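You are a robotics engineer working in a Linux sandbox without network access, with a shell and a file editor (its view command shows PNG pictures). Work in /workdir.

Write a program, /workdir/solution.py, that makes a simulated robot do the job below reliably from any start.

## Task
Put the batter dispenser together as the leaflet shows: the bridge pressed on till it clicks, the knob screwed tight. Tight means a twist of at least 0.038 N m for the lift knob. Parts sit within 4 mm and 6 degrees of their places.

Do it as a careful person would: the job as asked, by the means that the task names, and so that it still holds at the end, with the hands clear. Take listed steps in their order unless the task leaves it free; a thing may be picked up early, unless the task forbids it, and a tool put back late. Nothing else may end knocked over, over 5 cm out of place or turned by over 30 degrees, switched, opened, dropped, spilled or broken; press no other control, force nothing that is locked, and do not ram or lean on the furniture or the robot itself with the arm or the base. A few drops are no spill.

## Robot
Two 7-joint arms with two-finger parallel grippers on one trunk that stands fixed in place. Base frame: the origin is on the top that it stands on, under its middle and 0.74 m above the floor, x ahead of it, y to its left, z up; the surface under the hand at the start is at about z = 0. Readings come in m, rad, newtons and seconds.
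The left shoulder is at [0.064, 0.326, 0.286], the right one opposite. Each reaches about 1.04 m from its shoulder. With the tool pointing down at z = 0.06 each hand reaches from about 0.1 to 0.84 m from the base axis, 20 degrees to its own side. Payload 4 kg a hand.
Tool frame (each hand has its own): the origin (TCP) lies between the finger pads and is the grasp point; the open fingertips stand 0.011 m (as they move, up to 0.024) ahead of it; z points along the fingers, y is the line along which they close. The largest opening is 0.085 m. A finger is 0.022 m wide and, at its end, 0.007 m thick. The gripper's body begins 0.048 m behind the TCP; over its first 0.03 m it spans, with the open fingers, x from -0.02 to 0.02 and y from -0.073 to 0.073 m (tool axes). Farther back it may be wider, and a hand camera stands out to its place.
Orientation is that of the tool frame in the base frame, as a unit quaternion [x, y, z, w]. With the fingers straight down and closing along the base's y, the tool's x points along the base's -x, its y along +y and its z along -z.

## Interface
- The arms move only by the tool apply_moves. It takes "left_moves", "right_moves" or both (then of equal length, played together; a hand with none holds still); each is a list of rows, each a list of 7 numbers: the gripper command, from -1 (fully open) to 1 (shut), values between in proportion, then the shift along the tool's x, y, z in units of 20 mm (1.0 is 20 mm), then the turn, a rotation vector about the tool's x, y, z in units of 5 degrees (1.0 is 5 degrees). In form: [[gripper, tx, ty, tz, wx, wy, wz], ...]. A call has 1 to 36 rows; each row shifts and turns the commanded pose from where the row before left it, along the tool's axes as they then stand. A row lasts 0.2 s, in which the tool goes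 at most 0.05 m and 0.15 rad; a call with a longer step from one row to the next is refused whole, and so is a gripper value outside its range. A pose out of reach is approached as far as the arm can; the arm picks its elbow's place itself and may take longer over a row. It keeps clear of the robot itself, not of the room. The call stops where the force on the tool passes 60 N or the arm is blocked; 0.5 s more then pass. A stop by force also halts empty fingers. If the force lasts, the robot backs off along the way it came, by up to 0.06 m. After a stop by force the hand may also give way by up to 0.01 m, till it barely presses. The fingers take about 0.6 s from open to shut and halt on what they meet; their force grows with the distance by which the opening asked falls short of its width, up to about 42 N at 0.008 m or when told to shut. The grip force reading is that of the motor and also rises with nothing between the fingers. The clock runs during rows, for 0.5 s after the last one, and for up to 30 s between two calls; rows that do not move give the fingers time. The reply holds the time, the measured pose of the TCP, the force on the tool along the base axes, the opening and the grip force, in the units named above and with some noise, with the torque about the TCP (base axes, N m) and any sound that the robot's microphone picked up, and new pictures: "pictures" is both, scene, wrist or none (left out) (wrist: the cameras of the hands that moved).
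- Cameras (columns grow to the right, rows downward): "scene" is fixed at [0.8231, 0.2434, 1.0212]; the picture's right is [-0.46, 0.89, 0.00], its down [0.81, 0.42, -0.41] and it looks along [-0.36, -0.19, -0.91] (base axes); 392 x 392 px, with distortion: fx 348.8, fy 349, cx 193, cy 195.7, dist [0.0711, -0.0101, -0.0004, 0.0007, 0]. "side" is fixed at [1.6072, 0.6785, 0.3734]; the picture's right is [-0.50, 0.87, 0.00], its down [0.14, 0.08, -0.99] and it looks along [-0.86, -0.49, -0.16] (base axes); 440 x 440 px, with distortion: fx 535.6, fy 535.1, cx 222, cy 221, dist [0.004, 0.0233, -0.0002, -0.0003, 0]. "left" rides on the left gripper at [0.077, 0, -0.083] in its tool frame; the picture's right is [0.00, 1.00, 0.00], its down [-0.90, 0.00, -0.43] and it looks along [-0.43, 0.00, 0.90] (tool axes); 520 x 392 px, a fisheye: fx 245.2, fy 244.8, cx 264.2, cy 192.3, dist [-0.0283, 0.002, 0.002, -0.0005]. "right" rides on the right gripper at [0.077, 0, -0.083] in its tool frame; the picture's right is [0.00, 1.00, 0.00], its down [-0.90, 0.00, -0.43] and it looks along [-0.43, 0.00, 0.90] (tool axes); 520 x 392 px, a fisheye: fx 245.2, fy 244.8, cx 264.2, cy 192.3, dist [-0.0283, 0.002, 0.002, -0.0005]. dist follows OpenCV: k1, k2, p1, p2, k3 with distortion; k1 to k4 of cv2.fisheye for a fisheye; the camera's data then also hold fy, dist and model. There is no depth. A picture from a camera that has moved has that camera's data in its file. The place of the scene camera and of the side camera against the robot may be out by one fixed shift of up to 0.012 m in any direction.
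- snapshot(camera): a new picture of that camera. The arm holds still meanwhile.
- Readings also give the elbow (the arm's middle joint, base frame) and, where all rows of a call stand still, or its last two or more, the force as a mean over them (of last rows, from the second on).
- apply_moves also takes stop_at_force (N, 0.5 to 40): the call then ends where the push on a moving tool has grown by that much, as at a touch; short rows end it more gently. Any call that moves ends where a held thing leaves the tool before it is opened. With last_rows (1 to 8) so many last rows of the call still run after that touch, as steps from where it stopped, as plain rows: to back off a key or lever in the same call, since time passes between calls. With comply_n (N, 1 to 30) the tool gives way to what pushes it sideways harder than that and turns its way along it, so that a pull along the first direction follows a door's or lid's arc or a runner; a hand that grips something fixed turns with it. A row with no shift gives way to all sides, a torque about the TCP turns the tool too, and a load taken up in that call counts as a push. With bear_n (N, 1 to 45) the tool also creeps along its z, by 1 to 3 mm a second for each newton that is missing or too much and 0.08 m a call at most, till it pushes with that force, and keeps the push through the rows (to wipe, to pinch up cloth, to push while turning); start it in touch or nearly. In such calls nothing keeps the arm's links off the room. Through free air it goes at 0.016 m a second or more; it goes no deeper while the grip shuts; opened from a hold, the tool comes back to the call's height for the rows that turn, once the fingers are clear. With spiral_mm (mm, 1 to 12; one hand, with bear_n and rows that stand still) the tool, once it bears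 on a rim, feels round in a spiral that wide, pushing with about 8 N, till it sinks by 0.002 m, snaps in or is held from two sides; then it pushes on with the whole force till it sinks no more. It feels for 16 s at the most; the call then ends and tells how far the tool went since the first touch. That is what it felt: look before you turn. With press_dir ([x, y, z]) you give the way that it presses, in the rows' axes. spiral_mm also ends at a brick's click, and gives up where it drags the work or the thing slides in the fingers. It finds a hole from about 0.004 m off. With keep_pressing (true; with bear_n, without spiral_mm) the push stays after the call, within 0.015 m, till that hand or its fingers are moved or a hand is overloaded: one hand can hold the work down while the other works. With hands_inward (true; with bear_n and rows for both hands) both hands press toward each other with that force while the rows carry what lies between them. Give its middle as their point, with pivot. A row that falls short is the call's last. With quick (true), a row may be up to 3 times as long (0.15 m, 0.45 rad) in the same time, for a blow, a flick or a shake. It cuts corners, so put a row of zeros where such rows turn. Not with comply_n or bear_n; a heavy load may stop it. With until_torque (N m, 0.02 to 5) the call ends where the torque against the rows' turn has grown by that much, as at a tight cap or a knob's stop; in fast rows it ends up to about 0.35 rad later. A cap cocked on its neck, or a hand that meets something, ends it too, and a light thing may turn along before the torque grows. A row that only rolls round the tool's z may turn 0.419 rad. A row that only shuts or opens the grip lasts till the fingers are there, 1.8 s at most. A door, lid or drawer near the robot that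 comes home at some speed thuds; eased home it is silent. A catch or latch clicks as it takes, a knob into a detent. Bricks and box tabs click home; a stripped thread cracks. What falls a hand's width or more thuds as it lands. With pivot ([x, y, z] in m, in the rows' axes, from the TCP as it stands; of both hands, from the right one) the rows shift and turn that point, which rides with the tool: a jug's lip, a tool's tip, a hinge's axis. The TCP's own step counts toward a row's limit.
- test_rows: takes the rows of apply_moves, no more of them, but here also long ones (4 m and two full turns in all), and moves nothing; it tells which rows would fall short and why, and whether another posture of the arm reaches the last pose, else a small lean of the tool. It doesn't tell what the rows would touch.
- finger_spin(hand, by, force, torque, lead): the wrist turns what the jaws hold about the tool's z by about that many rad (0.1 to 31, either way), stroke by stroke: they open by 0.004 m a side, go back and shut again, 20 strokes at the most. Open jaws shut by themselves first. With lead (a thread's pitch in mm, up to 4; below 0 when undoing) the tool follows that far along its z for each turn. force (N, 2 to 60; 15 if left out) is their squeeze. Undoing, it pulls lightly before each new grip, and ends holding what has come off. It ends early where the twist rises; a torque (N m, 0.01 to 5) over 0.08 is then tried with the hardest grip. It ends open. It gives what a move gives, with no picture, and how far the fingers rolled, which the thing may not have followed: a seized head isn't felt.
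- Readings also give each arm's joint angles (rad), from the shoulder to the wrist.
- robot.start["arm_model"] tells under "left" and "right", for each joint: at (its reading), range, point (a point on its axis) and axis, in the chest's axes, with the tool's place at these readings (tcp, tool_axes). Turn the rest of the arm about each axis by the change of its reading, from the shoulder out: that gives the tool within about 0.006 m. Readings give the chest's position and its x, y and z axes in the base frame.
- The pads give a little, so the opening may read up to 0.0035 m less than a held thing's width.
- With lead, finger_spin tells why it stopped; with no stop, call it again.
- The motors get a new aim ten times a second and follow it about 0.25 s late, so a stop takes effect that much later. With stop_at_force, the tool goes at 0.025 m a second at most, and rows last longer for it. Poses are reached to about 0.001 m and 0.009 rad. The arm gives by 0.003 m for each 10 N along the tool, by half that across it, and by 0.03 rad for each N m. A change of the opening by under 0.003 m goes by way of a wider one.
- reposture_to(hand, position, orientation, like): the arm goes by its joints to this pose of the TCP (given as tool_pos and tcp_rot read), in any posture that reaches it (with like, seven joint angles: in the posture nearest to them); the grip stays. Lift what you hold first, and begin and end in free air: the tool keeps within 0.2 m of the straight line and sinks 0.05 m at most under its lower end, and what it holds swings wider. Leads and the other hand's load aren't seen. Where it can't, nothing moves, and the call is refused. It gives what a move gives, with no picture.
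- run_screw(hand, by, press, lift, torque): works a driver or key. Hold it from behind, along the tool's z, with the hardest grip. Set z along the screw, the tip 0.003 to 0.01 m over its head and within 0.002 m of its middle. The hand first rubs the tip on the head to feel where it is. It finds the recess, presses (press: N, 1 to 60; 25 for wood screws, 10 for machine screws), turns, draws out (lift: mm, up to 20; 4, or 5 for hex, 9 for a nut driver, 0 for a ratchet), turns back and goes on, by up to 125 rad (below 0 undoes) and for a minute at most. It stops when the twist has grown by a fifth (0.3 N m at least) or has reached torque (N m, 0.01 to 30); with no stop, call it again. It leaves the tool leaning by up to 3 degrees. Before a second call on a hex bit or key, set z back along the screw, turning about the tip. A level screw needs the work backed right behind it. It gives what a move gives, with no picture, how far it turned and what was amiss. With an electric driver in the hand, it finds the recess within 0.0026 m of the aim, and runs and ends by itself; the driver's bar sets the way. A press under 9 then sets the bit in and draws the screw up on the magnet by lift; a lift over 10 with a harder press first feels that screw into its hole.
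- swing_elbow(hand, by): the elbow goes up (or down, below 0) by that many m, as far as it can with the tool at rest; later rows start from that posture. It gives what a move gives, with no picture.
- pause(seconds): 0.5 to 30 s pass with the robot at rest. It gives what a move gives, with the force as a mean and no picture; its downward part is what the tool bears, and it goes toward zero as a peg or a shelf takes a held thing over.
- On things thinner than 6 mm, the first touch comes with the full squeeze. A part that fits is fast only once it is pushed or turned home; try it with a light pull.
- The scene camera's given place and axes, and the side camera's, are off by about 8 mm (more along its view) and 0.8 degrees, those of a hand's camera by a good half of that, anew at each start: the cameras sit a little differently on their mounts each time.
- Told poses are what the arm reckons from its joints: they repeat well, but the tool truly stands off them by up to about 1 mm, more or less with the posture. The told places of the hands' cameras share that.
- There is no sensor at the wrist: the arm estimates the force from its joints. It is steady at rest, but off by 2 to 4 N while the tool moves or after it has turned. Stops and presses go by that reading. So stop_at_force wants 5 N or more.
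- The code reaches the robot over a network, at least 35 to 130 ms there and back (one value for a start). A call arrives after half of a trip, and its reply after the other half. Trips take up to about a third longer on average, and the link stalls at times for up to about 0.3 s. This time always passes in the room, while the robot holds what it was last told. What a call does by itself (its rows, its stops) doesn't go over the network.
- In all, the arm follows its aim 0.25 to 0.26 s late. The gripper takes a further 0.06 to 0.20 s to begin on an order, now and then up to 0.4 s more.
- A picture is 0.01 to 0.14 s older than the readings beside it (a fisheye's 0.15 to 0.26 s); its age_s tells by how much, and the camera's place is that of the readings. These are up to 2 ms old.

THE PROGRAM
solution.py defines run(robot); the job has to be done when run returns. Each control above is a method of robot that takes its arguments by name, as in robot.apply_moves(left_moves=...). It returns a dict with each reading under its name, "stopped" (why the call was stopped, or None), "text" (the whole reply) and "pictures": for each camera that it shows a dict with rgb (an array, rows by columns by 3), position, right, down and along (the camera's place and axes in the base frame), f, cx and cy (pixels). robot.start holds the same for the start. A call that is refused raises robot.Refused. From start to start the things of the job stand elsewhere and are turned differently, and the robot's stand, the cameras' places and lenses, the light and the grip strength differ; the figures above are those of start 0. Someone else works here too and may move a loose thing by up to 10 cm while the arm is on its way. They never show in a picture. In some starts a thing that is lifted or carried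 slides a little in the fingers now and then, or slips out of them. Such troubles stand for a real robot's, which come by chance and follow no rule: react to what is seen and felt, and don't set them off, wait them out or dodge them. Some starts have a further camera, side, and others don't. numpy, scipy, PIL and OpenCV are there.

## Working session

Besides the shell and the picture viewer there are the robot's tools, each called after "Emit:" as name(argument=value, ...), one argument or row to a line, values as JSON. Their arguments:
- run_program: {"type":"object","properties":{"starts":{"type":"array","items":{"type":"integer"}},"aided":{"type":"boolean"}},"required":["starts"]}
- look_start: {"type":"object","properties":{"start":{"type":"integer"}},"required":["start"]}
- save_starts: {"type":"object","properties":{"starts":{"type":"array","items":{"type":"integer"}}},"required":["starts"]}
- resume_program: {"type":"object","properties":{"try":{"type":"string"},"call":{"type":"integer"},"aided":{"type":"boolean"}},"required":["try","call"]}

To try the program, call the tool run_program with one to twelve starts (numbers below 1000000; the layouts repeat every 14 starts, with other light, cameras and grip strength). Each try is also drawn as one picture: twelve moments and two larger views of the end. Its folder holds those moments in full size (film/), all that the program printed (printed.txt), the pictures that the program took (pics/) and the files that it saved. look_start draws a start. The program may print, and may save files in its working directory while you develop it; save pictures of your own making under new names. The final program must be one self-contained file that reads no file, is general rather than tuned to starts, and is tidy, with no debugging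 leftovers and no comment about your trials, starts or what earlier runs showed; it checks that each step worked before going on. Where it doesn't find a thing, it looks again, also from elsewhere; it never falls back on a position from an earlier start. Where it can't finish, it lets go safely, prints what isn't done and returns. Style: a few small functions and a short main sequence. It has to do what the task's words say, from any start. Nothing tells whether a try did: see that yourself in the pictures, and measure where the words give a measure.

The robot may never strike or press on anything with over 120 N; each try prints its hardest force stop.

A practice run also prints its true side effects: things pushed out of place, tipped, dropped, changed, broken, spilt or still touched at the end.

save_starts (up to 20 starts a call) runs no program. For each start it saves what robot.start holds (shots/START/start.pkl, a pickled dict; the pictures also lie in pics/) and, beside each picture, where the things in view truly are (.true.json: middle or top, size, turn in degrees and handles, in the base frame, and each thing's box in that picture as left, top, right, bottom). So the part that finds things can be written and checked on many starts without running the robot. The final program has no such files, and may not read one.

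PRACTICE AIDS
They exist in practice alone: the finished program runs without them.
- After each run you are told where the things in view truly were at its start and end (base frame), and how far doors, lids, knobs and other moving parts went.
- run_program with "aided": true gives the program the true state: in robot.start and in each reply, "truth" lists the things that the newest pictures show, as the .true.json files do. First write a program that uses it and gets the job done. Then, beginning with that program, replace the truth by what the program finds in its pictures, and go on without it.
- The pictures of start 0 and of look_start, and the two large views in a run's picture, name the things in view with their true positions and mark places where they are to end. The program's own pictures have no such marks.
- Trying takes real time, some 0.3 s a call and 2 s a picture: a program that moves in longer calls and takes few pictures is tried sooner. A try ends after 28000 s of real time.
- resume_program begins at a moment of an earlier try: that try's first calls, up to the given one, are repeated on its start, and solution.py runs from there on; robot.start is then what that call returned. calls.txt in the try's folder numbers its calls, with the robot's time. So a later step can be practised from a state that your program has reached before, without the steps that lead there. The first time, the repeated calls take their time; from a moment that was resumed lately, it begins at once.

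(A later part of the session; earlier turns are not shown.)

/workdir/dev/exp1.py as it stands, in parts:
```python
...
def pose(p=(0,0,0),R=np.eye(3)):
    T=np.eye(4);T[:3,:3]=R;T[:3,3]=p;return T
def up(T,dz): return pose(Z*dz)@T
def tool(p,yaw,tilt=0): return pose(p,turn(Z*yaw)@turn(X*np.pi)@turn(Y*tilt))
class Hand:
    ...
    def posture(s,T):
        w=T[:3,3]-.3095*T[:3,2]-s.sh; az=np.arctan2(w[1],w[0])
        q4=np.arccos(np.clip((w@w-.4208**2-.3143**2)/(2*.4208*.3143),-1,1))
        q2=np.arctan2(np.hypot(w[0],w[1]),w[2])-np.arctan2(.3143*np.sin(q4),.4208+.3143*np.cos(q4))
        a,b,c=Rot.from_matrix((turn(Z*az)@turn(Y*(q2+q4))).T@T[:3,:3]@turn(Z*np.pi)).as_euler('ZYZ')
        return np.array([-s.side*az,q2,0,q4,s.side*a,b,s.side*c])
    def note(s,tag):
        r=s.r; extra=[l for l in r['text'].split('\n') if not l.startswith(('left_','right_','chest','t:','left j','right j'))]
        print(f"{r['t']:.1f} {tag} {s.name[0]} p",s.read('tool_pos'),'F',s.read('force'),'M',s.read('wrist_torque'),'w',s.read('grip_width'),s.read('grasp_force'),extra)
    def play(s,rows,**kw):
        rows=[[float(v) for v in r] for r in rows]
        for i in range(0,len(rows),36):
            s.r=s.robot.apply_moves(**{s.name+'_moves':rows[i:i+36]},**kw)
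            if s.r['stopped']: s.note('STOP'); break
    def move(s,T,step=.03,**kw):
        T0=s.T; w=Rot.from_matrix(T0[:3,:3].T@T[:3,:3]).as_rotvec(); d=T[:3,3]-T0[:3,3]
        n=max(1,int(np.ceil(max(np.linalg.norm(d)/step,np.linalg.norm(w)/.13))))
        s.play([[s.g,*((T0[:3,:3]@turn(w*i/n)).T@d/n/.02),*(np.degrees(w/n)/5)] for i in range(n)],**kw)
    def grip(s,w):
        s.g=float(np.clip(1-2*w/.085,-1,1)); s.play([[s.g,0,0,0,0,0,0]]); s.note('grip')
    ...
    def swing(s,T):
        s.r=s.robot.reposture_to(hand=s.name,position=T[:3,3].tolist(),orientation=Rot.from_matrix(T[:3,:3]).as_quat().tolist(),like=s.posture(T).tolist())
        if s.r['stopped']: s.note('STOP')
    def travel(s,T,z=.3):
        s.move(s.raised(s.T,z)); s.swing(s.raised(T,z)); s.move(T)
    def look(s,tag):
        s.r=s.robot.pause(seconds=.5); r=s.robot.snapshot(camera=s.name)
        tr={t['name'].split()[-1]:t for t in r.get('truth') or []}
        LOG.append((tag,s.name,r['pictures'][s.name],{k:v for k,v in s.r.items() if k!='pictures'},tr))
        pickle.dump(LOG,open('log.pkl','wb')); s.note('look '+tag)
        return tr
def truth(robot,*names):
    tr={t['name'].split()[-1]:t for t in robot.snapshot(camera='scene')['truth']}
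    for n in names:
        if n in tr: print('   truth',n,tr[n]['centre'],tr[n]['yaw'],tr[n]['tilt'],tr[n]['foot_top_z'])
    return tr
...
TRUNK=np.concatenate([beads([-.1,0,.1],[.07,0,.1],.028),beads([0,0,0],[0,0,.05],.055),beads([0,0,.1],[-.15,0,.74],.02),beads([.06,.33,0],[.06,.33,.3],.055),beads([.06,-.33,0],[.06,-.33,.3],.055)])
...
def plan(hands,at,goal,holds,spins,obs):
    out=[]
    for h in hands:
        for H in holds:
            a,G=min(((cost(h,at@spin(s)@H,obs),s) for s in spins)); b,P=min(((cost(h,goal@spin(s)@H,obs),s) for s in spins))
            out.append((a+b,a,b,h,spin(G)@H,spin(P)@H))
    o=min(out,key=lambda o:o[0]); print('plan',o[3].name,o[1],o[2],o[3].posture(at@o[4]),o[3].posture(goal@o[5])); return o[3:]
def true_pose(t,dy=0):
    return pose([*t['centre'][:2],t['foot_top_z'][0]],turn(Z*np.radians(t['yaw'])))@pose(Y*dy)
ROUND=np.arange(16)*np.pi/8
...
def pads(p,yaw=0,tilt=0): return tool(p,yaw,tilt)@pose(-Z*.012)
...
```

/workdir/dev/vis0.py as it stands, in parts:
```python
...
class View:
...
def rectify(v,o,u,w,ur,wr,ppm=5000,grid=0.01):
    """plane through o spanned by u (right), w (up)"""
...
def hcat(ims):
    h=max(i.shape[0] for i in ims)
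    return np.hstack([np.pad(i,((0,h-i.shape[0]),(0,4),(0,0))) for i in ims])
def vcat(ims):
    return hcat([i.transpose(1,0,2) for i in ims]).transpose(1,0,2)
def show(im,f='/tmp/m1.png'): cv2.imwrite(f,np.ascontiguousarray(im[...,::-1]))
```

```bash
cd /workdir/dev; cat > m4.py <<'EOF'
from vis0 import *
log=pickle.load(open('../runs/010_start4/log.pkl','rb'))
V=[View(l[2]) for l in log]
ims=[rectify(v,[.36,-.041,.38],[-1,0,0],Z,(-.07,.07 if i==0 else .0),(-.015,.04),7000,.005) for i,v in enumerate(V)]
show(vcat([ims[0],hcat(ims[1:])]))
EOF
python3 m4.py
```

```text
(no output)
```

View /tmp/m1.png

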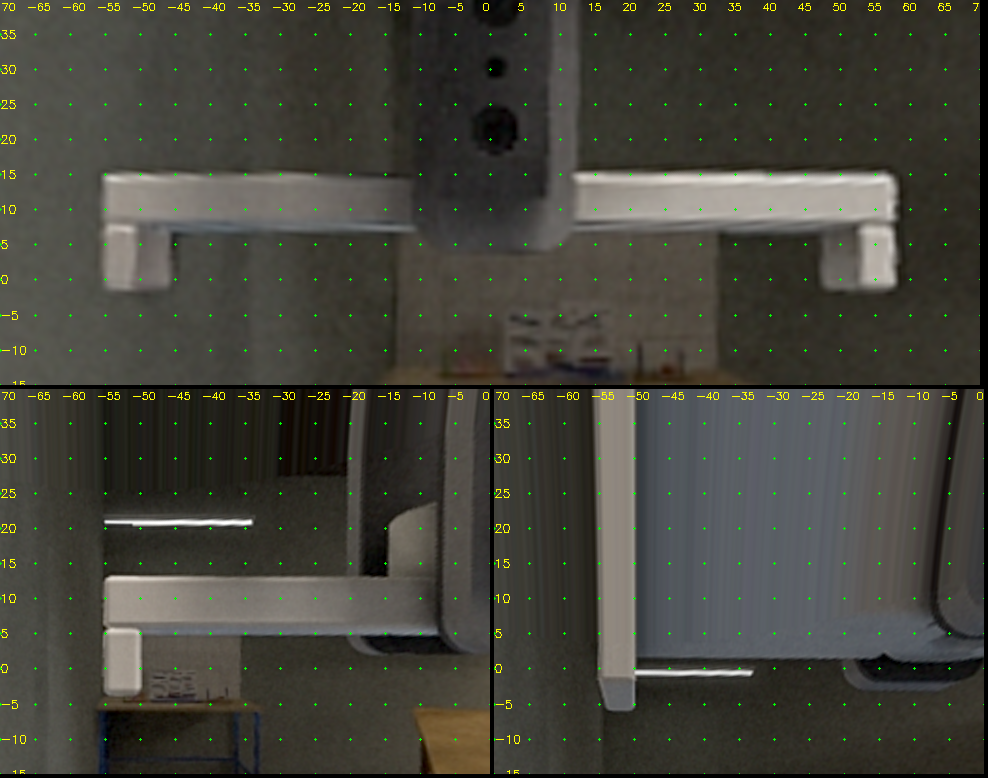

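```bash
cd /workdir; grep -E " 325\.[0-9] " runs/009_start4/calls.txt; cat dev/exp1.py > solution.py; cat >> solution.py <<'EOF'
def run(robot):
    h=Hand(robot,'right'); h.g=1
    tr=truth(robot,'bridge'); P=h.T
    h.play([[h.g,0,0,0,0,0,0]]*8,bear_n=12,spiral_mm=2); h.note('spiral'); truth(robot,'bridge','hopper','rod','spring')
    for f in (15,20,25,30,40):
        if 'click' in h.r['text']: break
        h.play([[h.g,0,0,0,0,0,0]]*6,bear_n=f); h.note('bear %d'%f); truth(robot,'bridge','hopper')
    h.grip(.04); h.move(up(P,.1)); h.look('bridge done'); truth(robot,'bridge','rod','spring','hopper')
    def fetch(n,gz,holds,spins,w,safe,hover):
        tr.update(truth(robot)); at=true_pose(tr[n]); goal=up(true_pose(tr['stand'],-.015),gz)
        _,G,P=plan([h],at,goal,holds,spins,TRUNK)
        h.travel(up(at@G,.08)); tr.update(h.look(n)); at=true_pose(tr[n]); h.grip(w); h.move(at@G,.015); h.grip(0); h.move(up(at@G,.08),.015); h.look(n+' held'); truth(robot,n)
        goal[:2,3]=tr['rod']['centre'][:2]
        h.travel(up(goal@P,hover),safe); tr.update(h.look(n+' over')); truth(robot,n,'rod')
        return goal@P
    P=fetch('knob',.222,[pads(Z*.022)],ROUND,.045,.32,.03)
    h.move(up(P,.016)); h.look('knob near'); h.move(up(P,-.005),.001,stop_at_force=5); print(P[:3,3]); h.look('knob down'); truth(robot,'knob','rod')
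    for i in range(3):
        h.r=robot.finger_spin(hand='right',by=20,force=15,torque=.06,lead=1.0); h.note('spin'); truth(robot,'knob','rod','bridge','hopper')
EOF
```

```text
202 325.4 s pause
203 325.5 s snapshot
204 325.6 s snapshot
```

Emit:
resume_program(
  try="009_start4",
  call=202,
  aided=true,
)

```text
start 4: the program ran to its end; ended at 579 s after 50 calls; force stops 0; side effects: none; picture: runs/011_start4/film.png
truly, at the start (base frame, m): dispenser stand middle [0.289, 0.02, 0.089], turned -66.0 degrees; drip cup middle [0.141, -0.178, 0.015], turned -8.0 degrees; hoop bracket middle [0.343, 0.283, 0.017], turned 95.0 degrees; batter hopper middle [0.317, 0.512, 0.069], turned -68.0 degrees; valve rod middle [0.356, -0.239, 0.096], turned -60.0 degrees; valve spring middle [0.377, -0.276, 0.045], turned -60.0 degrees; guide bridge middle [0.431, -0.08, 0.014], turned -94.0 degrees; lift knob middle [0.398, -0.312, 0.04], turned -60.0 degrees; leaflet middle [0.61, 0.187, 0.133], turned -94.0 degrees; parts block middle [0.377, -0.276, 0.023], turned -60.0 degrees; draining pot middle [0.317, 0.512, 0.052], turned -68.0 degrees
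truly, at the end (base frame, m): dispenser stand middle [0.289, 0.02, 0.089], turned -66.0 degrees; drip cup middle [0.276, 0.013, 0.027], turned -88.0 degrees; hoop bracket middle [0.291, 0.021, 0.156], turned -66.0 degrees; batter hopper middle [0.275, 0.015, 0.113], turned -160.0 degrees; valve rod middle [0.275, 0.015, 0.145], turned -43.0 degrees; valve spring middle [0.274, 0.016, 0.153], turned -39.0 degrees; guide bridge middle [0.275, 0.014, 0.177], turned -70.0 degrees; lift knob middle [0.273, 0.014, 0.243], turned -125.0 degrees; parts block middle [0.377, -0.276, 0.023], turned -60.0 degrees; leaflet middle [0.61, 0.187, 0.133], turned -94.0 degrees
      0.4416 -1.4931] [ 1.0114  0.282   0.      1.6957 -0.      1.1639  1.3709]
353.5 look knob r p [ 0.3974 -0.3112  0.1402] F [-0.7  1.2 -1.2] M [-0.2  -0.11 -0.13] w 0.0403 0.0 []
354.6 grip r p [ 0.3974 -0.3112  0.1402] F [-0.2  1.1 -0.7] M [-0.18 -0.04 -0.13] w 0.0455 0.0 []
358.2 grip r p [ 0.3977 -0.3111  0.0604] F [-0.8  1.4 -1.2] M [-0.25  0.03 -0.01] w 0.0297 43.2 []
361.1 look knob held r p [ 0.3983 -0.3128  0.1399] F [ 0.7  1.8 -2.6] M [-0.29  0.21 -0.11] w 0.0297 43.5 []
   truth knob [0.399, -0.314, 0.12] -60.0 0 [0.106, 0.135]
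374.6 look knob over r p [0.2746 0.0149 0.2864] F [-1.9  0.5 -1.4] M [-0.25 -0.29 -0.06] w 0.0297 43.6 []
   truth knob [0.274, 0.016, 0.267] 160.0 1 [0.253, 0.281]
   truth rod [0.275, 0.014, 0.145] -65.0 1 [0.057, 0.233]
376.8 look knob near r p [0.2754 0.0134 0.2719] F [-1.  -0.3 -1.7] M [-0.12 -0.07 -0.04] w 0.0297 43.7 []
379.3 STOP r p [0.2755 0.014  0.2647] F [-1.2  1.2  0.9] M [-0.12 -0.19  0.04] w 0.0297 43.7 ["stopped in row 9 (right hand): the force on the tool changed by as much as was asked; the commanded pose now lies on the row's line, as far along as the tool got"]
[0.275 0.014 0.256]
380.4 look knob down r p [0.2753 0.014  0.2649] F [-1.   0.8  0.5] M [-0.01 -0.26  0.02] w 0.0297 43.8 []
   truth knob [0.275, 0.015, 0.246] 159.0 0 [0.231, 0.26]
   truth rod [0.275, 0.014, 0.146] -65.0 0 [0.057, 0.234]
451.6 spin r p [0.2753 0.0133 0.2652] F [-1.4  0.6 -1.4] M [-0.04 -0.15  0.1 ] w 0.0436 0.1 ['fingers rolled: 17.453', 'strokes: 6']
   truth knob [0.275, 0.013, 0.244] -127.0 1 [0.23, 0.258]
   truth rod [0.276, 0.013, 0.145] -15.0 1 [0.057, 0.233]
   truth bridge [0.276, 0.014, 0.177] -69.0 1 [0.164, 0.191]
   truth hopper [0.277, 0.014, 0.113] -160.0 1 [0.052, 0.174]
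515.2 spin r p [0.2747 0.013  0.2665] F [-1.   1.5 -1.6] M [-0.25 -0.09 -0.08] w 0.0429 0.1 ['fingers rolled: 12.566', 'strokes: 5']
   truth knob [0.274, 0.014, 0.243] -125.0 1 [0.229, 0.258]
   truth rod [0.276, 0.014, 0.145] -176.0 1 [0.057, 0.233]
   truth bridge [0.276, 0.014, 0.177] -68.0 1 [0.164, 0.191]
   truth hopper [0.277, 0.015, 0.113] -159.0 1 [0.052, 0.174]
578.7 spin r p [0.2734 0.013  0.2672] F [-0.8  1.   0.3] M [-0.16 -0.14 -0.11] w 0.0439 0.1 ['fingers rolled: 12.566', 'strokes: 5']
   truth knob [0.273, 0.014, 0.243] -125.0 1 [0.229, 0.257]
   truth rod [0.275, 0.015, 0.145] -43.0 1 [0.057, 0.233]
   truth bridge [0.275, 0.014, 0.177] -70.0 1 [0.164, 0.191]
   truth hopper [0.275, 0.015, 0.113] -160.0 1 [0.052, 0.174]
```

```bash
cd /workdir; head -22 runs/011*/printed.txt | cut -c1-400
```

```text
   truth bridge [0.276, 0.014, 0.186] -66.0 0 [0.173, 0.2]
331.4 STOP r p [0.2752 0.0114 0.1936] F [2.2 1.4 0.3] M [-0.14  0.49 -0.15] w 0.0208 44.4 ['the right tool went since the first touch: [-0.0012, -0.0027, -0.0079]', 'heard: snap', 'stopped in row 8 (right hand): it sank and bears again, or is held from two sides; the commanded pose is now the measured one']
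331.4 spiral r p [0.2752 0.0114 0.1936] F [2.2 1.4 0.3] M [-0.14  0.49 -0.15] w 0.0208 44.4 ['the right tool went since the first touch: [-0.0012, -0.0027, -0.0079]', 'heard: snap', 'stopped in row 8 (right hand): it sank and bears again, or is held from two sides; the commanded pose is now the measured one']
   truth bridge [0.275, 0.012, 0.177] -66.0 1 [0.164, 0.191]
   truth hopper [0.276, 0.013, 0.113] -157.0 1 [0.052, 0.174]
   truth rod [0.276, 0.013, 0.145] -64.0 1 [0.057, 0.233]
   truth spring [0.276, 0.013, 0.153] -59.0 1 [0.135, 0.172]
333.3 bear 15 r p [0.2749 0.0117 0.1931] F [-0.3 -2.5 15. ] M [-0.17  0.42 -0.26] w 0.0208 43.5 []
   truth bridge [0.275, 0.013, 0.177] -66.0 1 [0.163, 0.191]
   truth hopper [0.276, 0.013, 0.112] -157.0 1 [0.051, 0.174]
335.3 bear 20 r p [0.2747 0.0118 0.1928] F [-0.3 -2.8 19.3] M [-0.28  0.5  -0.33] w 0.0208 43.6 []
   truth bridge [0.275, 0.013, 0.177] -66.0 2 [0.163, 0.19]
   truth hopper [0.276, 0.013, 0.112] -157.0 2 [0.051, 0.174]
337.3 bear 25 r p [0.2746 0.0119 0.1927] F [-2.6 -4.3 22.8] M [-0.2   0.28 -0.31] w 0.0208 43.8 []
   truth bridge [0.275, 0.013, 0.177] -66.0 2 [0.163, 0.19]
   truth hopper [0.276, 0.014, 0.112] -157.0 2 [0.05, 0.174]
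339.2 bear 30 r p [0.2746 0.0119 0.1924] F [-7.  -4.8 28.8] M [-0.34  0.1  -0.27] w 0.0208 43.7 []
   truth bridge [0.275, 0.013, 0.176] -66.0 2 [0.163, 0.19]
   truth hopper [0.277, 0.014, 0.112] -157.0 2 [0.05, 0.174]
341.2 bear 40 r p [0.2742 0.0129 0.1866] F [-7.4 -7.6 37.6] M [-0.15  0.03 -0.21] w 0.0208 43.5 []
   truth bridge [0.275, 0.013, 0.176] -67.0 2 [0.162, 0.19]
   truth hopper [0.277, 0.014, 0.112] -157.0 2 [0.05, 0.173]
```

```bash
cd /workdir; grep -E " 380\.[0-9] " runs/011_start4/calls.txt; cat dev/exp1.py > solution.py; cat >> solution.py <<'EOF'
def run(robot):
    h=Hand(robot,'right'); h.g=1; L=Hand(robot,'left')
    truth(robot,'knob','rod')
    T=tool([.275,.014,.205],np.radians(250),np.pi/2); print(T,L.posture(T))
    T=T@pose(-Z*.012)
    L.swing(tool([.36,.28,.5],0)); L.swing(up(T@pose(-Z*.09),.08)); L.move(T@pose(-Z*.09)); L.look('aim'); L.move(T,.01,stop_at_force=8); L.look('at'); L.grip(0); L.look('hold'); truth(robot,'knob','rod','bridge')
    for i in range(6):
        h.r=robot.finger_spin(hand='right',by=12,force=15,torque=.06,lead=1.0); h.note('spin'); truth(robot,'knob','rod'); L.look('spun')
        if len(h.r['text'].split('\n'))>100 or h.r['stopped']: break
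    print(h.r['text'], h.r.keys())
EOF
```

```text
244 380.4 s pause
245 380.6 s snapshot
246 380.7 s snapshot
```

```bash
cd /workdir && ls && ls dev runs && cat solution.py
```

```text
dev
pics
runs
shots
solution.py
start0
dev:
base.py
exp1.py
kin.py
lm.py
m1.py
m2.py
m3.py
m4.py
mont.py
vis0.py

runs:
002_start6
003_start13
004_start13
005_start1
006_start4
007_start4
008_start4
009_start4
010_start4
011_start4
import numpy as np, cv2, pickle
from scipy.spatial.transform import Rotation as Rot
np.set_printoptions(precision=4,suppress=True,linewidth=160)
X,Y,Z=np.eye(3)
LOG=[]
def turn(v): return Rot.from_rotvec(v).as_matrix()
def pose(p=(0,0,0),R=np.eye(3)):
    T=np.eye(4);T[:3,:3]=R;T[:3,3]=p;return T
def up(T,dz): return pose(Z*dz)@T
def tool(p,yaw,tilt=0): return pose(p,turn(Z*yaw)@turn(X*np.pi)@turn(Y*tilt))
class Hand:
    def __init__(s,robot,name):
        s.robot,s.name,s.r,s.g=robot,name,robot.start,-1; s.side=1 if name=='left' else -1
        s.sh=np.array([.06,.33*s.side,.2857])
    def read(s,k): return np.array(s.r[s.name+'_'+k])
    @property
    def T(s): return pose(s.read('tool_pos'),Rot.from_quat(s.read('tcp_rot')).as_matrix())
    def posture(s,T):
        w=T[:3,3]-.3095*T[:3,2]-s.sh; az=np.arctan2(w[1],w[0])
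        q4=np.arccos(np.clip((w@w-.4208**2-.3143**2)/(2*.4208*.3143),-1,1))
        q2=np.arctan2(np.hypot(w[0],w[1]),w[2])-np.arctan2(.3143*np.sin(q4),.4208+.3143*np.cos(q4))
        a,b,c=Rot.from_matrix((turn(Z*az)@turn(Y*(q2+q4))).T@T[:3,:3]@turn(Z*np.pi)).as_euler('ZYZ')
        return np.array([-s.side*az,q2,0,q4,s.side*a,b,s.side*c])
    def note(s,tag):
        r=s.r; extra=[l for l in r['text'].split('\n') if not l.startswith(('left_','right_','chest','t:','left j','right j'))]
        print(f"{r['t']:.1f} {tag} {s.name[0]} p",s.read('tool_pos'),'F',s.read('force'),'M',s.read('wrist_torque'),'w',s.read('grip_width'),s.read('grasp_force'),extra)
    def play(s,rows,**kw):
        rows=[[float(v) for v in r] for r in rows]
        for i in range(0,len(rows),36):
            s.r=s.robot.apply_moves(**{s.name+'_moves':rows[i:i+36]},**kw)
            if s.r['stopped']: s.note('STOP'); break
    def move(s,T,step=.03,**kw):
        T0=s.T; w=Rot.from_matrix(T0[:3,:3].T@T[:3,:3]).as_rotvec(); d=T[:3,3]-T0[:3,3]
        n=max(1,int(np.ceil(max(np.linalg.norm(d)/step,np.linalg.norm(w)/.13))))
        s.play([[s.g,*((T0[:3,:3]@turn(w*i/n)).T@d/n/.02),*(np.degrees(w/n)/5)] for i in range(n)],**kw)
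    def grip(s,w):
        s.g=float(np.clip(1-2*w/.085,-1,1)); s.play([[s.g,0,0,0,0,0,0]]); s.note('grip')
    def raised(s,T,z):
        T=up(T,max(0,z-T[2,3]))
        while s.posture(T)[3]<.4:
            d=s.sh-T[:3,3]; d[2]=0; T=pose(.01*d/np.linalg.norm(d))@T
        return T
    def swing(s,T):
        s.r=s.robot.reposture_to(hand=s.name,position=T[:3,3].tolist(),orientation=Rot.from_matrix(T[:3,:3]).as_quat().tolist(),like=s.posture(T).tolist())
        if s.r['stopped']: s.note('STOP')
    def travel(s,T,z=.3):
        s.move(s.raised(s.T,z)); s.swing(s.raised(T,z)); s.move(T)
    def look(s,tag):
        s.r=s.robot.pause(seconds=.5); r=s.robot.snapshot(camera=s.name)
        tr={t['name'].split()[-1]:t for t in r.get('truth') or []}
        LOG.append((tag,s.name,r['pictures'][s.name],{k:v for k,v in s.r.items() if k!='pictures'},tr))
        pickle.dump(LOG,open('log.pkl','wb')); s.note('look '+tag)
        return tr
def truth(robot,*names):
    tr={t['name'].split()[-1]:t for t in robot.snapshot(camera='scene')['truth']}
    for n in names:
        if n in tr: print('   truth',n,tr[n]['centre'],tr[n]['yaw'],tr[n]['tilt'],tr[n]['foot_top_z'])
    return tr
def xy(t): return np.array([*t['centre'][:2],0])
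def best(h,Ts): return min(Ts,key=lambda T:abs(h.posture(T)[6])+10*max(0,.5-h.posture(T)[3]))
from scipy.spatial import cKDTree
def spin(a): return pose(R=turn(Z*a))
def beads(p,q,r): 
    n=int(np.linalg.norm(np.subtract(q,p))/.01)+2
    return np.c_[np.linspace(p,q,n),np.full(n,r)]
HAND=np.concatenate([beads([0,-.055,-.045],[0,.055,-.045],.02),beads([0,-.05,-.08],[0,.05,-.08],.022),beads([0,0,-.13],[0,0,-.31],.045),
   beads([.085,0,-.1],[.05,0,-.12],.025),beads([-.045,-.01,-.1],[-.045,.01,-.1],.025),beads([.06,-.03,-.15],[.06,.03,-.15],.018)])[::2]
TRUNK=np.concatenate([beads([-.1,0,.1],[.07,0,.1],.028),beads([0,0,0],[0,0,.05],.055),beads([0,0,.1],[-.15,0,.74],.02),beads([.06,.33,0],[.06,.33,.3],.055),beads([.06,-.33,0],[.06,-.33,.3],.055)])
def cost(h,T,obs):
    c=0
    for dz in (0,.11):
        U=up(T,dz); q=h.posture(U)
        c+=10*(max(0,.7-q[3])+max(0,q[3]-2.25)*2+max(0,.45-q[5])+max(0,q[5]-1.8)*2+max(0,abs(q[4])-2.5)+max(0,abs(q[6])-2.7))
        if q[3]<.15: c+=100
        P=HAND[:,:3]@U[:3,:3].T+U[:3,3]
        gap=(np.linalg.norm(P[:,None]-obs[None,:,:3],axis=2)-HAND[:,3:]-obs[:,3]).min()
        c+=(max(0,.04-gap)/.02)**2+50*(gap<0)
    return c+2*(1+T[2,2])*3
def plan(hands,at,goal,holds,spins,obs):
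    out=[]
    for h in hands:
        for H in holds:
            a,G=min(((cost(h,at@spin(s)@H,obs),s) for s in spins)); b,P=min(((cost(h,goal@spin(s)@H,obs),s) for s in spins))
            out.append((a+b,a,b,h,spin(G)@H,spin(P)@H))
    o=min(out,key=lambda o:o[0]); print('plan',o[3].name,o[1],o[2],o[3].posture(at@o[4]),o[3].posture(goal@o[5])); return o[3:]
def true_pose(t,dy=0):
    return pose([*t['centre'][:2],t['foot_top_z'][0]],turn(Z*np.radians(t['yaw'])))@pose(Y*dy)
ROUND=np.arange(16)*np.pi/8
TILTS=np.radians([0,15,-15,30,-30,45,-45])
def pads(p,yaw=0,tilt=0): return tool(p,yaw,tilt)@pose(-Z*.012)
def obstacles(tr,skip):
    o=[TRUNK]; S=true_pose(tr['stand'],-.015); post=S[:3]@[0,.08,0,1]
    o.append(beads(post,post+Z*.17,.016))
    L=true_pose(tr['leaflet'])
    for x in np.linspace(-.21,.21,12): o.append(beads(L[:3]@[x,-.0965,0,1],L[:3]@[x,.05,.265,1],.005)[::3])
    for n,r in (('rod',.005),('pot',.056),('hopper',.056)):
        if n in tr and n not in skip: o.append(beads(xy(tr[n]),xy(tr[n])+Z*(tr[n]['foot_top_z'][1]-r/2),r))
    return np.concatenate(o)
def park(h):
    h.travel(tool([.36,.28*h.side,.5],0),.45); h.swing(tool([.44,.30*h.side,.88],0,np.radians(68))); h.note('park'); print(h.read('joint angles'),h.read('elbow'))
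def run(robot):
    h=Hand(robot,'right'); h.g=1; L=Hand(robot,'left')
    truth(robot,'knob','rod')
    T=tool([.275,.014,.205],np.radians(250),np.pi/2); print(T,L.posture(T))
    T=T@pose(-Z*.012)
    L.swing(tool([.36,.28,.5],0)); L.swing(up(T@pose(-Z*.09),.08)); L.move(T@pose(-Z*.09)); L.look('aim'); L.move(T,.01,stop_at_force=8); L.look('at'); L.grip(0); L.look('hold'); truth(robot,'knob','rod','bridge')
    for i in range(6):
        h.r=robot.finger_spin(hand='right',by=12,force=15,torque=.06,lead=1.0); h.note('spin'); truth(robot,'knob','rod'); L.look('spun')
        if len(h.r['text'].split('\n'))>100 or h.r['stopped']: break
    print(h.r['text'], h.r.keys())
```

```bash
cd /workdir && cat dev/vis0.py && cat dev/m1.py && cat dev/lm.py
```

```text
import numpy as np, cv2, json, pickle
from scipy.spatial.transform import Rotation as Rot
np.set_printoptions(precision=4,suppress=True,linewidth=160)
Z=np.array([0,0,1.])
def turn(v): return Rot.from_rotvec(v).as_matrix()
class View:
    def __init__(s,pic,mount=None):
        s.pic=pic; s.mount=np.zeros(6) if mount is None else mount
        s.img=cv2.GaussianBlur(pic['rgb'].astype(np.float32),(0,0),0.6)
        s.axes=Rot.from_matrix(np.array([pic['right'],pic['down'],pic['along']]).T).as_matrix()
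    def frame(s,mount=None):
        m=s.mount if mount is None else mount
        return s.axes@turn(m[3:]), np.array(s.pic['position'])+s.axes@m[:3]
    def project(s,P,mount=None):
        R,t=s.frame(mount); c=(P-t)@R; pic=s.pic; k=pic['dist']
        r=np.hypot(c[...,0],c[...,1])+1e-12
        if pic['model']=='fisheye':
            a=np.arctan2(r,c[...,2]); d=a*np.polyval([k[3],k[2],k[1],k[0],1],a*a)
        else:
            a=r/np.maximum(c[...,2],1e-3); d=a*np.polyval([k[4],k[1],k[0],1],a*a)
        return c[...,:2]*(d/r)[...,None]*[pic['f'],pic['fy']]+[pic['cx'],pic['cy']]
    def ray(s,uv):
        pic=s.pic;k=pic['dist']
        x=(np.array(uv,float)-[pic['cx'],pic['cy']])/[pic['f'],pic['fy']]; d=np.linalg.norm(x,axis=-1)+1e-12; a=d
        for _ in range(8): a=d/np.polyval([k[3],k[2],k[1],k[0],1],a*a)
        c=np.concatenate([x*(np.sin(a)/d)[...,None],np.cos(a)[...,None]],-1)
        R,t=s.frame(); return t,c@R.T
    def on_plane(s,uv,z):
        t,d=s.ray(uv); return t+d*((z-t[2])/d[...,2])[...,None]
def tri(obs):
    A=np.zeros((3,3));b=np.zeros(3)
    for v,uv in obs:
        t,d=v.ray(uv); M=np.eye(3)-np.outer(d,d); A+=M;b+=M@t
    return np.linalg.solve(A,b)
# edges: (P,T,N1,N2)
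def circle(r,z,side=1,face=1,c=(0,0),step=0.004):
    n=max(12,int(2*np.pi*r/step)); a=np.arange(n)*2*np.pi/n
    e=np.c_[np.cos(a),np.sin(a),0*a]
    return np.stack([e*r+[c[0],c[1],z],np.cross(Z,e),e*side,np.tile(Z*face,(n,1))],1)
def circ(r,z,side=1,face=1,c=(0,0),n=40):
    a=np.arange(n)*2*np.pi/n
    e=np.c_[np.cos(a),np.sin(a),0*a]
    return np.stack([e*r+[c[0],c[1],z],np.cross(Z,e),e*side,np.tile(Z*face,(n,1))],1)
def line(p,q,n1,n2,n=8):
    p,q=np.array(p,float),np.array(q,float); f=(np.arange(n)+1)/(n+1)
    t=(q-p)/np.linalg.norm(q-p)
    return np.stack([p+np.outer(f,q-p),*(np.tile(v,(n,1)) for v in (t,n1,n2))],1)
def rect(hx,hy,z,side=1,face=1,c=(0,0),n=8):
    out=[]
    for e in np.array([[1,0,0],[0,1,0],[-1,0,0],[0,-1,0.]]):
        t=np.cross(Z,e); h=np.array([hx,hy,0]); o=np.array([c[0],c[1],z])
        out.append(line(o+(e-t)*h,o+(e+t)*h,e*side,Z*face,n))
    return np.concatenate(out)
def uprights(hx,hy,z0,z1,c=(0,0),n=6):
    return np.concatenate([line([c[0]+sx*hx,c[1]+sy*hy,z0],[c[0]+sx*hx,c[1]+sy*hy,z1],[sx,0,0],[0,sy,0],n) for sx in(-1,1) for sy in(-1,1)])
def flanks(r0,z0,r1,z1,eye,c=(0,0),n=8):
    d=eye[:2]-c; D=np.linalg.norm(d); k=(r1-r0)/(z1-z0)
    a=np.arccos(np.clip((r0+k*(eye[2]-z0))/D,-1,1)); b=np.arctan2(d[1],d[0]); out=[]
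    for s in(-1,1):
        e=np.array([np.cos(b+s*a),np.sin(b+s*a),0]); o=np.array([c[0],c[1],0])
        out.append(line(o+e*r0+Z*z0,o+e*r1+Z*z1,[*(d/D),0],[*(d/D),0],n))
    return np.concatenate(out)
def sample(img,uv):
    return cv2.remap(img,uv[...,0].astype(np.float32),uv[...,1].astype(np.float32),cv2.INTER_CUBIC,borderMode=cv2.BORDER_REPLICATE)
def seek(v,uv,nrm,reach):
    s=np.arange(-reach-1.5,reach+1.51,0.5)
    prof=sample(v.img,uv[:,None]+s[None,:,None]*nrm[:,None])
    g=np.linalg.norm(prof[:,2:]-prof[:,:-2],axis=2); s=s[1:-1]
    peak=(g[:,1:-1]>=g[:,:-2])&(g[:,1:-1]>g[:,2:])
    sc=np.where(peak,np.minimum(g[:,1:-1],30)**0.5*np.exp(-(s[1:-1]/reach)**2),0)
    i=sc.argmax(1)+1; r=np.arange(len(uv)); a,b,c=g[r,i-1],g[r,i],g[r,i+1]
    off=s[i]+0.25*(a-c)/np.minimum(a-2*b+c,-1e-6)
    return off,np.where(sc.max(1)>0,b,0)
def place(E,pose):
    R=turn([pose[4],pose[5],0])@turn(Z*pose[3]); E=E@R.T; E[:,0]+=pose[:3]; return E
def draw(v,E,scale=3,mount=None,img=None):
    im=cv2.resize(v.pic['rgb'],None,fx=scale,fy=scale,interpolation=cv2.INTER_CUBIC) if img is None else img
    eye=v.frame(mount)[1]; d=eye-E[:,0]; vis=((E[:,2]*d).sum(1)>0)|((E[:,3]*d).sum(1)>0)
    for u in v.project(E[vis,0],mount): cv2.circle(im,(int((u[0]+.5)*scale),int((u[1]+.5)*scale)),1,(0,255,0),-1)
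    return im
def solve(items,x0,sig,reaches=(8,6,4,3,2,1.5,1.5)):
    """items: list of (view, fn(x, eye)->(edges, mount))"""
    keys=list(x0); x=np.array([x0[k] for k in keys],float); xp=x.copy(); sg=np.array([sig[k] for k in keys])
    D=lambda x:dict(zip(keys,x))
    for reach in reaches:
        J=[];r=[];W=[]
        for v,fn in items:
            E,m=fn(D(x),v); eye=v.frame(m)[1]; d=eye-E[:,0]; d/=np.linalg.norm(d,axis=1)[:,None]
            uv=v.project(E[:,0],m); t=v.project(E[:,0]+1e-4*E[:,1],m)-uv; t/=np.linalg.norm(t,axis=1)[:,None]; n=t[:,::-1]*[1,-1]
            vis=(((E[:,2]*d).sum(1)>0.02)|((E[:,3]*d).sum(1)>0.02))&(uv[:,1]>4)&(uv[:,1]<330)&(np.hypot(*(uv-[264,192]).T)<245)
            off,g=seek(v,uv,n,reach); w=vis*np.clip((g-3)/12,0,1)/(1+(off/(0.35*reach))**2)
            Jv=np.zeros((len(E),len(x)))
            for j in range(len(x)):
                xx=x.copy(); xx[j]+=1e-5; E2,m2=fn(D(xx),v); Jv[:,j]=((v.project(E2[:,0],m2)-uv)*n).sum(1)/1e-5
            J.append(Jv);r.append(off);W.append(w)
        J,r,W=map(np.concatenate,(J,r,W))
        H=J.T@(J*W[:,None])+np.diag(1/sg**2)
        x=x+np.linalg.solve(H,J.T@(W*r)+(xp-x)/sg**2)
    print('rms',np.sqrt((W*r*r).sum()/W.sum()),'n',W.sum())
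    return D(x),D(np.sqrt(np.diag(np.linalg.inv(H))))
def rectify(v,o,u,w,ur,wr,ppm=5000,grid=0.01):
    """plane through o spanned by u (right), w (up)"""
    a=np.arange(ur[0],ur[1],1/ppm); b=np.arange(wr[1],wr[0],-1/ppm)
    P=np.array(o)+a[None,:,None]*np.array(u)+b[:,None,None]*np.array(w)
    im=np.clip(sample(v.pic['rgb'].astype(np.float32),v.project(P)),0,255); im=(255*(im/255)**0.7).astype(np.uint8).copy()
    for g in np.arange(np.ceil(wr[0]/grid)*grid,wr[1],grid):
        y=int((wr[1]-g)*ppm); cv2.putText(im,'%d'%round(g*1000),(0,y+4),0,.4,(255,255,0))
        for h in np.arange(np.ceil(ur[0]/grid)*grid,ur[1],grid): cv2.circle(im,(int((h-ur[0])*ppm),y),1,(0,255,0),-1)
    for h in np.arange(np.ceil(ur[0]/grid)*grid,ur[1],grid): cv2.putText(im,'%d'%round(h*1000),(int((h-ur[0])*ppm)-8,10),0,.35,(255,255,0))
    return im
def facing(v,xy,ur,wr,ppm=5000):
    d=np.array([*xy,0])-v.frame()[1]; d[2]=0; d/=np.linalg.norm(d)
    return rectify(v,[*xy,0],np.cross(d,Z),Z,ur,wr,ppm)
def hcat(ims):
    h=max(i.shape[0] for i in ims)
    return np.hstack([np.pad(i,((0,h-i.shape[0]),(0,4),(0,0))) for i in ims])
def vcat(ims):
    return hcat([i.transpose(1,0,2) for i in ims]).transpose(1,0,2)
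def show(im,f='/tmp/m1.png'): cv2.imwrite(f,np.ascontiguousarray(im[...,::-1]))
from vis0 import *
log=pickle.load(open('../runs/004_start13/log.pkl','rb'))
V=[View(l[2]) for l in log]; print([l[0] for l in log])
M=['m%d'%i for i in range(6)]
def stand(x,pre=''):
    E=np.concatenate([rect(x['hx'],x['hy'],x['t'],n=14),rect(x['hx'],x['hy'],0,face=0,n=14),
      circ(x['ro'],x['rz'],c=(0,x['ry'])),circ(x['ri'],x['rz'],-1,c=(0,x['ry'])),
      uprights(x['pw'],x['pw'],x['t'],x['sh'],(0,x['py']),10),rect(x['pw'],x['pw'],x['sh'],c=(0,x['py']),n=4),
      rect(x['tw'],x['tw'],x['top'],c=(0,x['py']),n=4),uprights(x['tw'],x['tw'],x['sh'],x['top'],(0,x['py']),4)])
    return place(E,np.array([x[pre+'x'],x[pre+'y'],0,x[pre+'a'],0,0])),np.array([x[k] for k in M])
def hoop(x):
    E=np.concatenate([circ(x['Ro'],x['Rz']),circ(x['Ri'],x['Rz'],-1),circ(x['Ro'],0,face=0),circ(x['Ri'],0,-1,face=0),
      rect(x['Sw'],x['Sw'],x['Sh'],c=(0,x['Sy']),n=5),rect(x['Hw'],x['Hw'],x['Sh'],-1,c=(0,x['Sy']),n=4),uprights(x['Sw'],x['Sw'],0,x['Sh'],(0,x['Sy']),4)])
    return place(E,np.array([x['Hx'],x['Hy'],0,x['Ha'],0,0])),np.array([x[k] for k in M])
x=dict(hx=.07,hy=.085,t=.01,ro=.031,ri=.027,rz=.014,ry=-.018,pw=.012,sh=.15,py=.06,tw=.008,top=.178,x=.474,y=.011,a=np.radians(136),bx=.484,by=.084,ba=np.radians(131),
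  Ro=.059,Ri=.05,Rz=.01,Sw=.016,Sh=.034,Sy=.078,Hw=.009,Hx=.693+.0175*.985,Hy=.056+.0175*.17,Ha=np.radians(100),**{k:0 for k in M})
sig={k:1e-6 for k in x}
for k in M: sig[k]=.01
for k in ['x','y','a','bx','by','ba','Hx','Hy','Ha']: sig[k]=.002
items=[(v,lambda x,v:stand(x)) for v in V[:4]]+[(v,lambda x,v:stand(x,'b')) for v in V[4:6]]+[(V[i],lambda x,v:hoop(x)) for i in (0,1,2,4,5,8,9)]
x,e=solve(items,x,sig,(10,8,6,6))
for k in sig: sig[k]=max(sig[k],.003)
x,e=solve(items,x,sig,(6,6,4,4,3,3,2,2,1.5,1.5))
for k in x: print(k,round(x[k]*1000,2),round(e[k]*1000,2),end=' | ')
pickle.dump(x,open('/tmp/x1.pkl','wb'))
ims=[]
for i,c in ((2,(200,60)),(4,(200,0)),(5,(200,0)),(9,(200,70))):
    im=draw(V[i],*[stand(x,'b' if i>3 else '')[0]],4,stand(x)[1]); im=draw(V[i],hoop(x)[0],4,stand(x)[1],im)
    ims.append(im[c[1]*4:c[1]*4+720,c[0]*4-20:c[0]*4+780])
cv2.imwrite('/tmp/m1.png',np.vstack([np.hstack(ims[:2]),np.hstack(ims[2:])])[...,::-1])
import sys,pickle,numpy as np,cv2,argparse
a=argparse.ArgumentParser(); a.add_argument('run'); a.add_argument('tags',nargs='*'); a.add_argument('-c',type=int,default=3); a.add_argument('-s',type=float,default=1.3); a.add_argument('--crop',type=int,nargs=4,default=[0,0,520,392]); a.add_argument('-g',type=float,default=.8)
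a=a.parse_args(); import glob
log=pickle.load(open(glob.glob(f'/workdir/runs/{a.run}*/log.pkl')[0],'rb'))
if not a.tags: print([(i,l[0]) for i,l in enumerate(log)]); sys.exit()
ims=[]
for i,l in enumerate(log):
    if l[0] in a.tags or str(i) in a.tags:
        im=l[2]['rgb'][a.crop[1]:a.crop[3],a.crop[0]:a.crop[2]]; im=(255*(im/255)**a.g).astype(np.uint8); im=cv2.resize(im,None,fx=a.s,fy=a.s,interpolation=cv2.INTER_CUBIC)
        cv2.putText(im,f'{i} {l[0]} {l[1]}',(4,14),0,.5,(255,255,0)); ims.append(im)
while len(ims)%a.c and len(ims)>a.c: ims.append(ims[0]*0)
cv2.imwrite('/tmp/m1.png',np.vstack([np.hstack(ims[i:i+a.c]) for i in range(0,len(ims),a.c)])[...,::-1])
```

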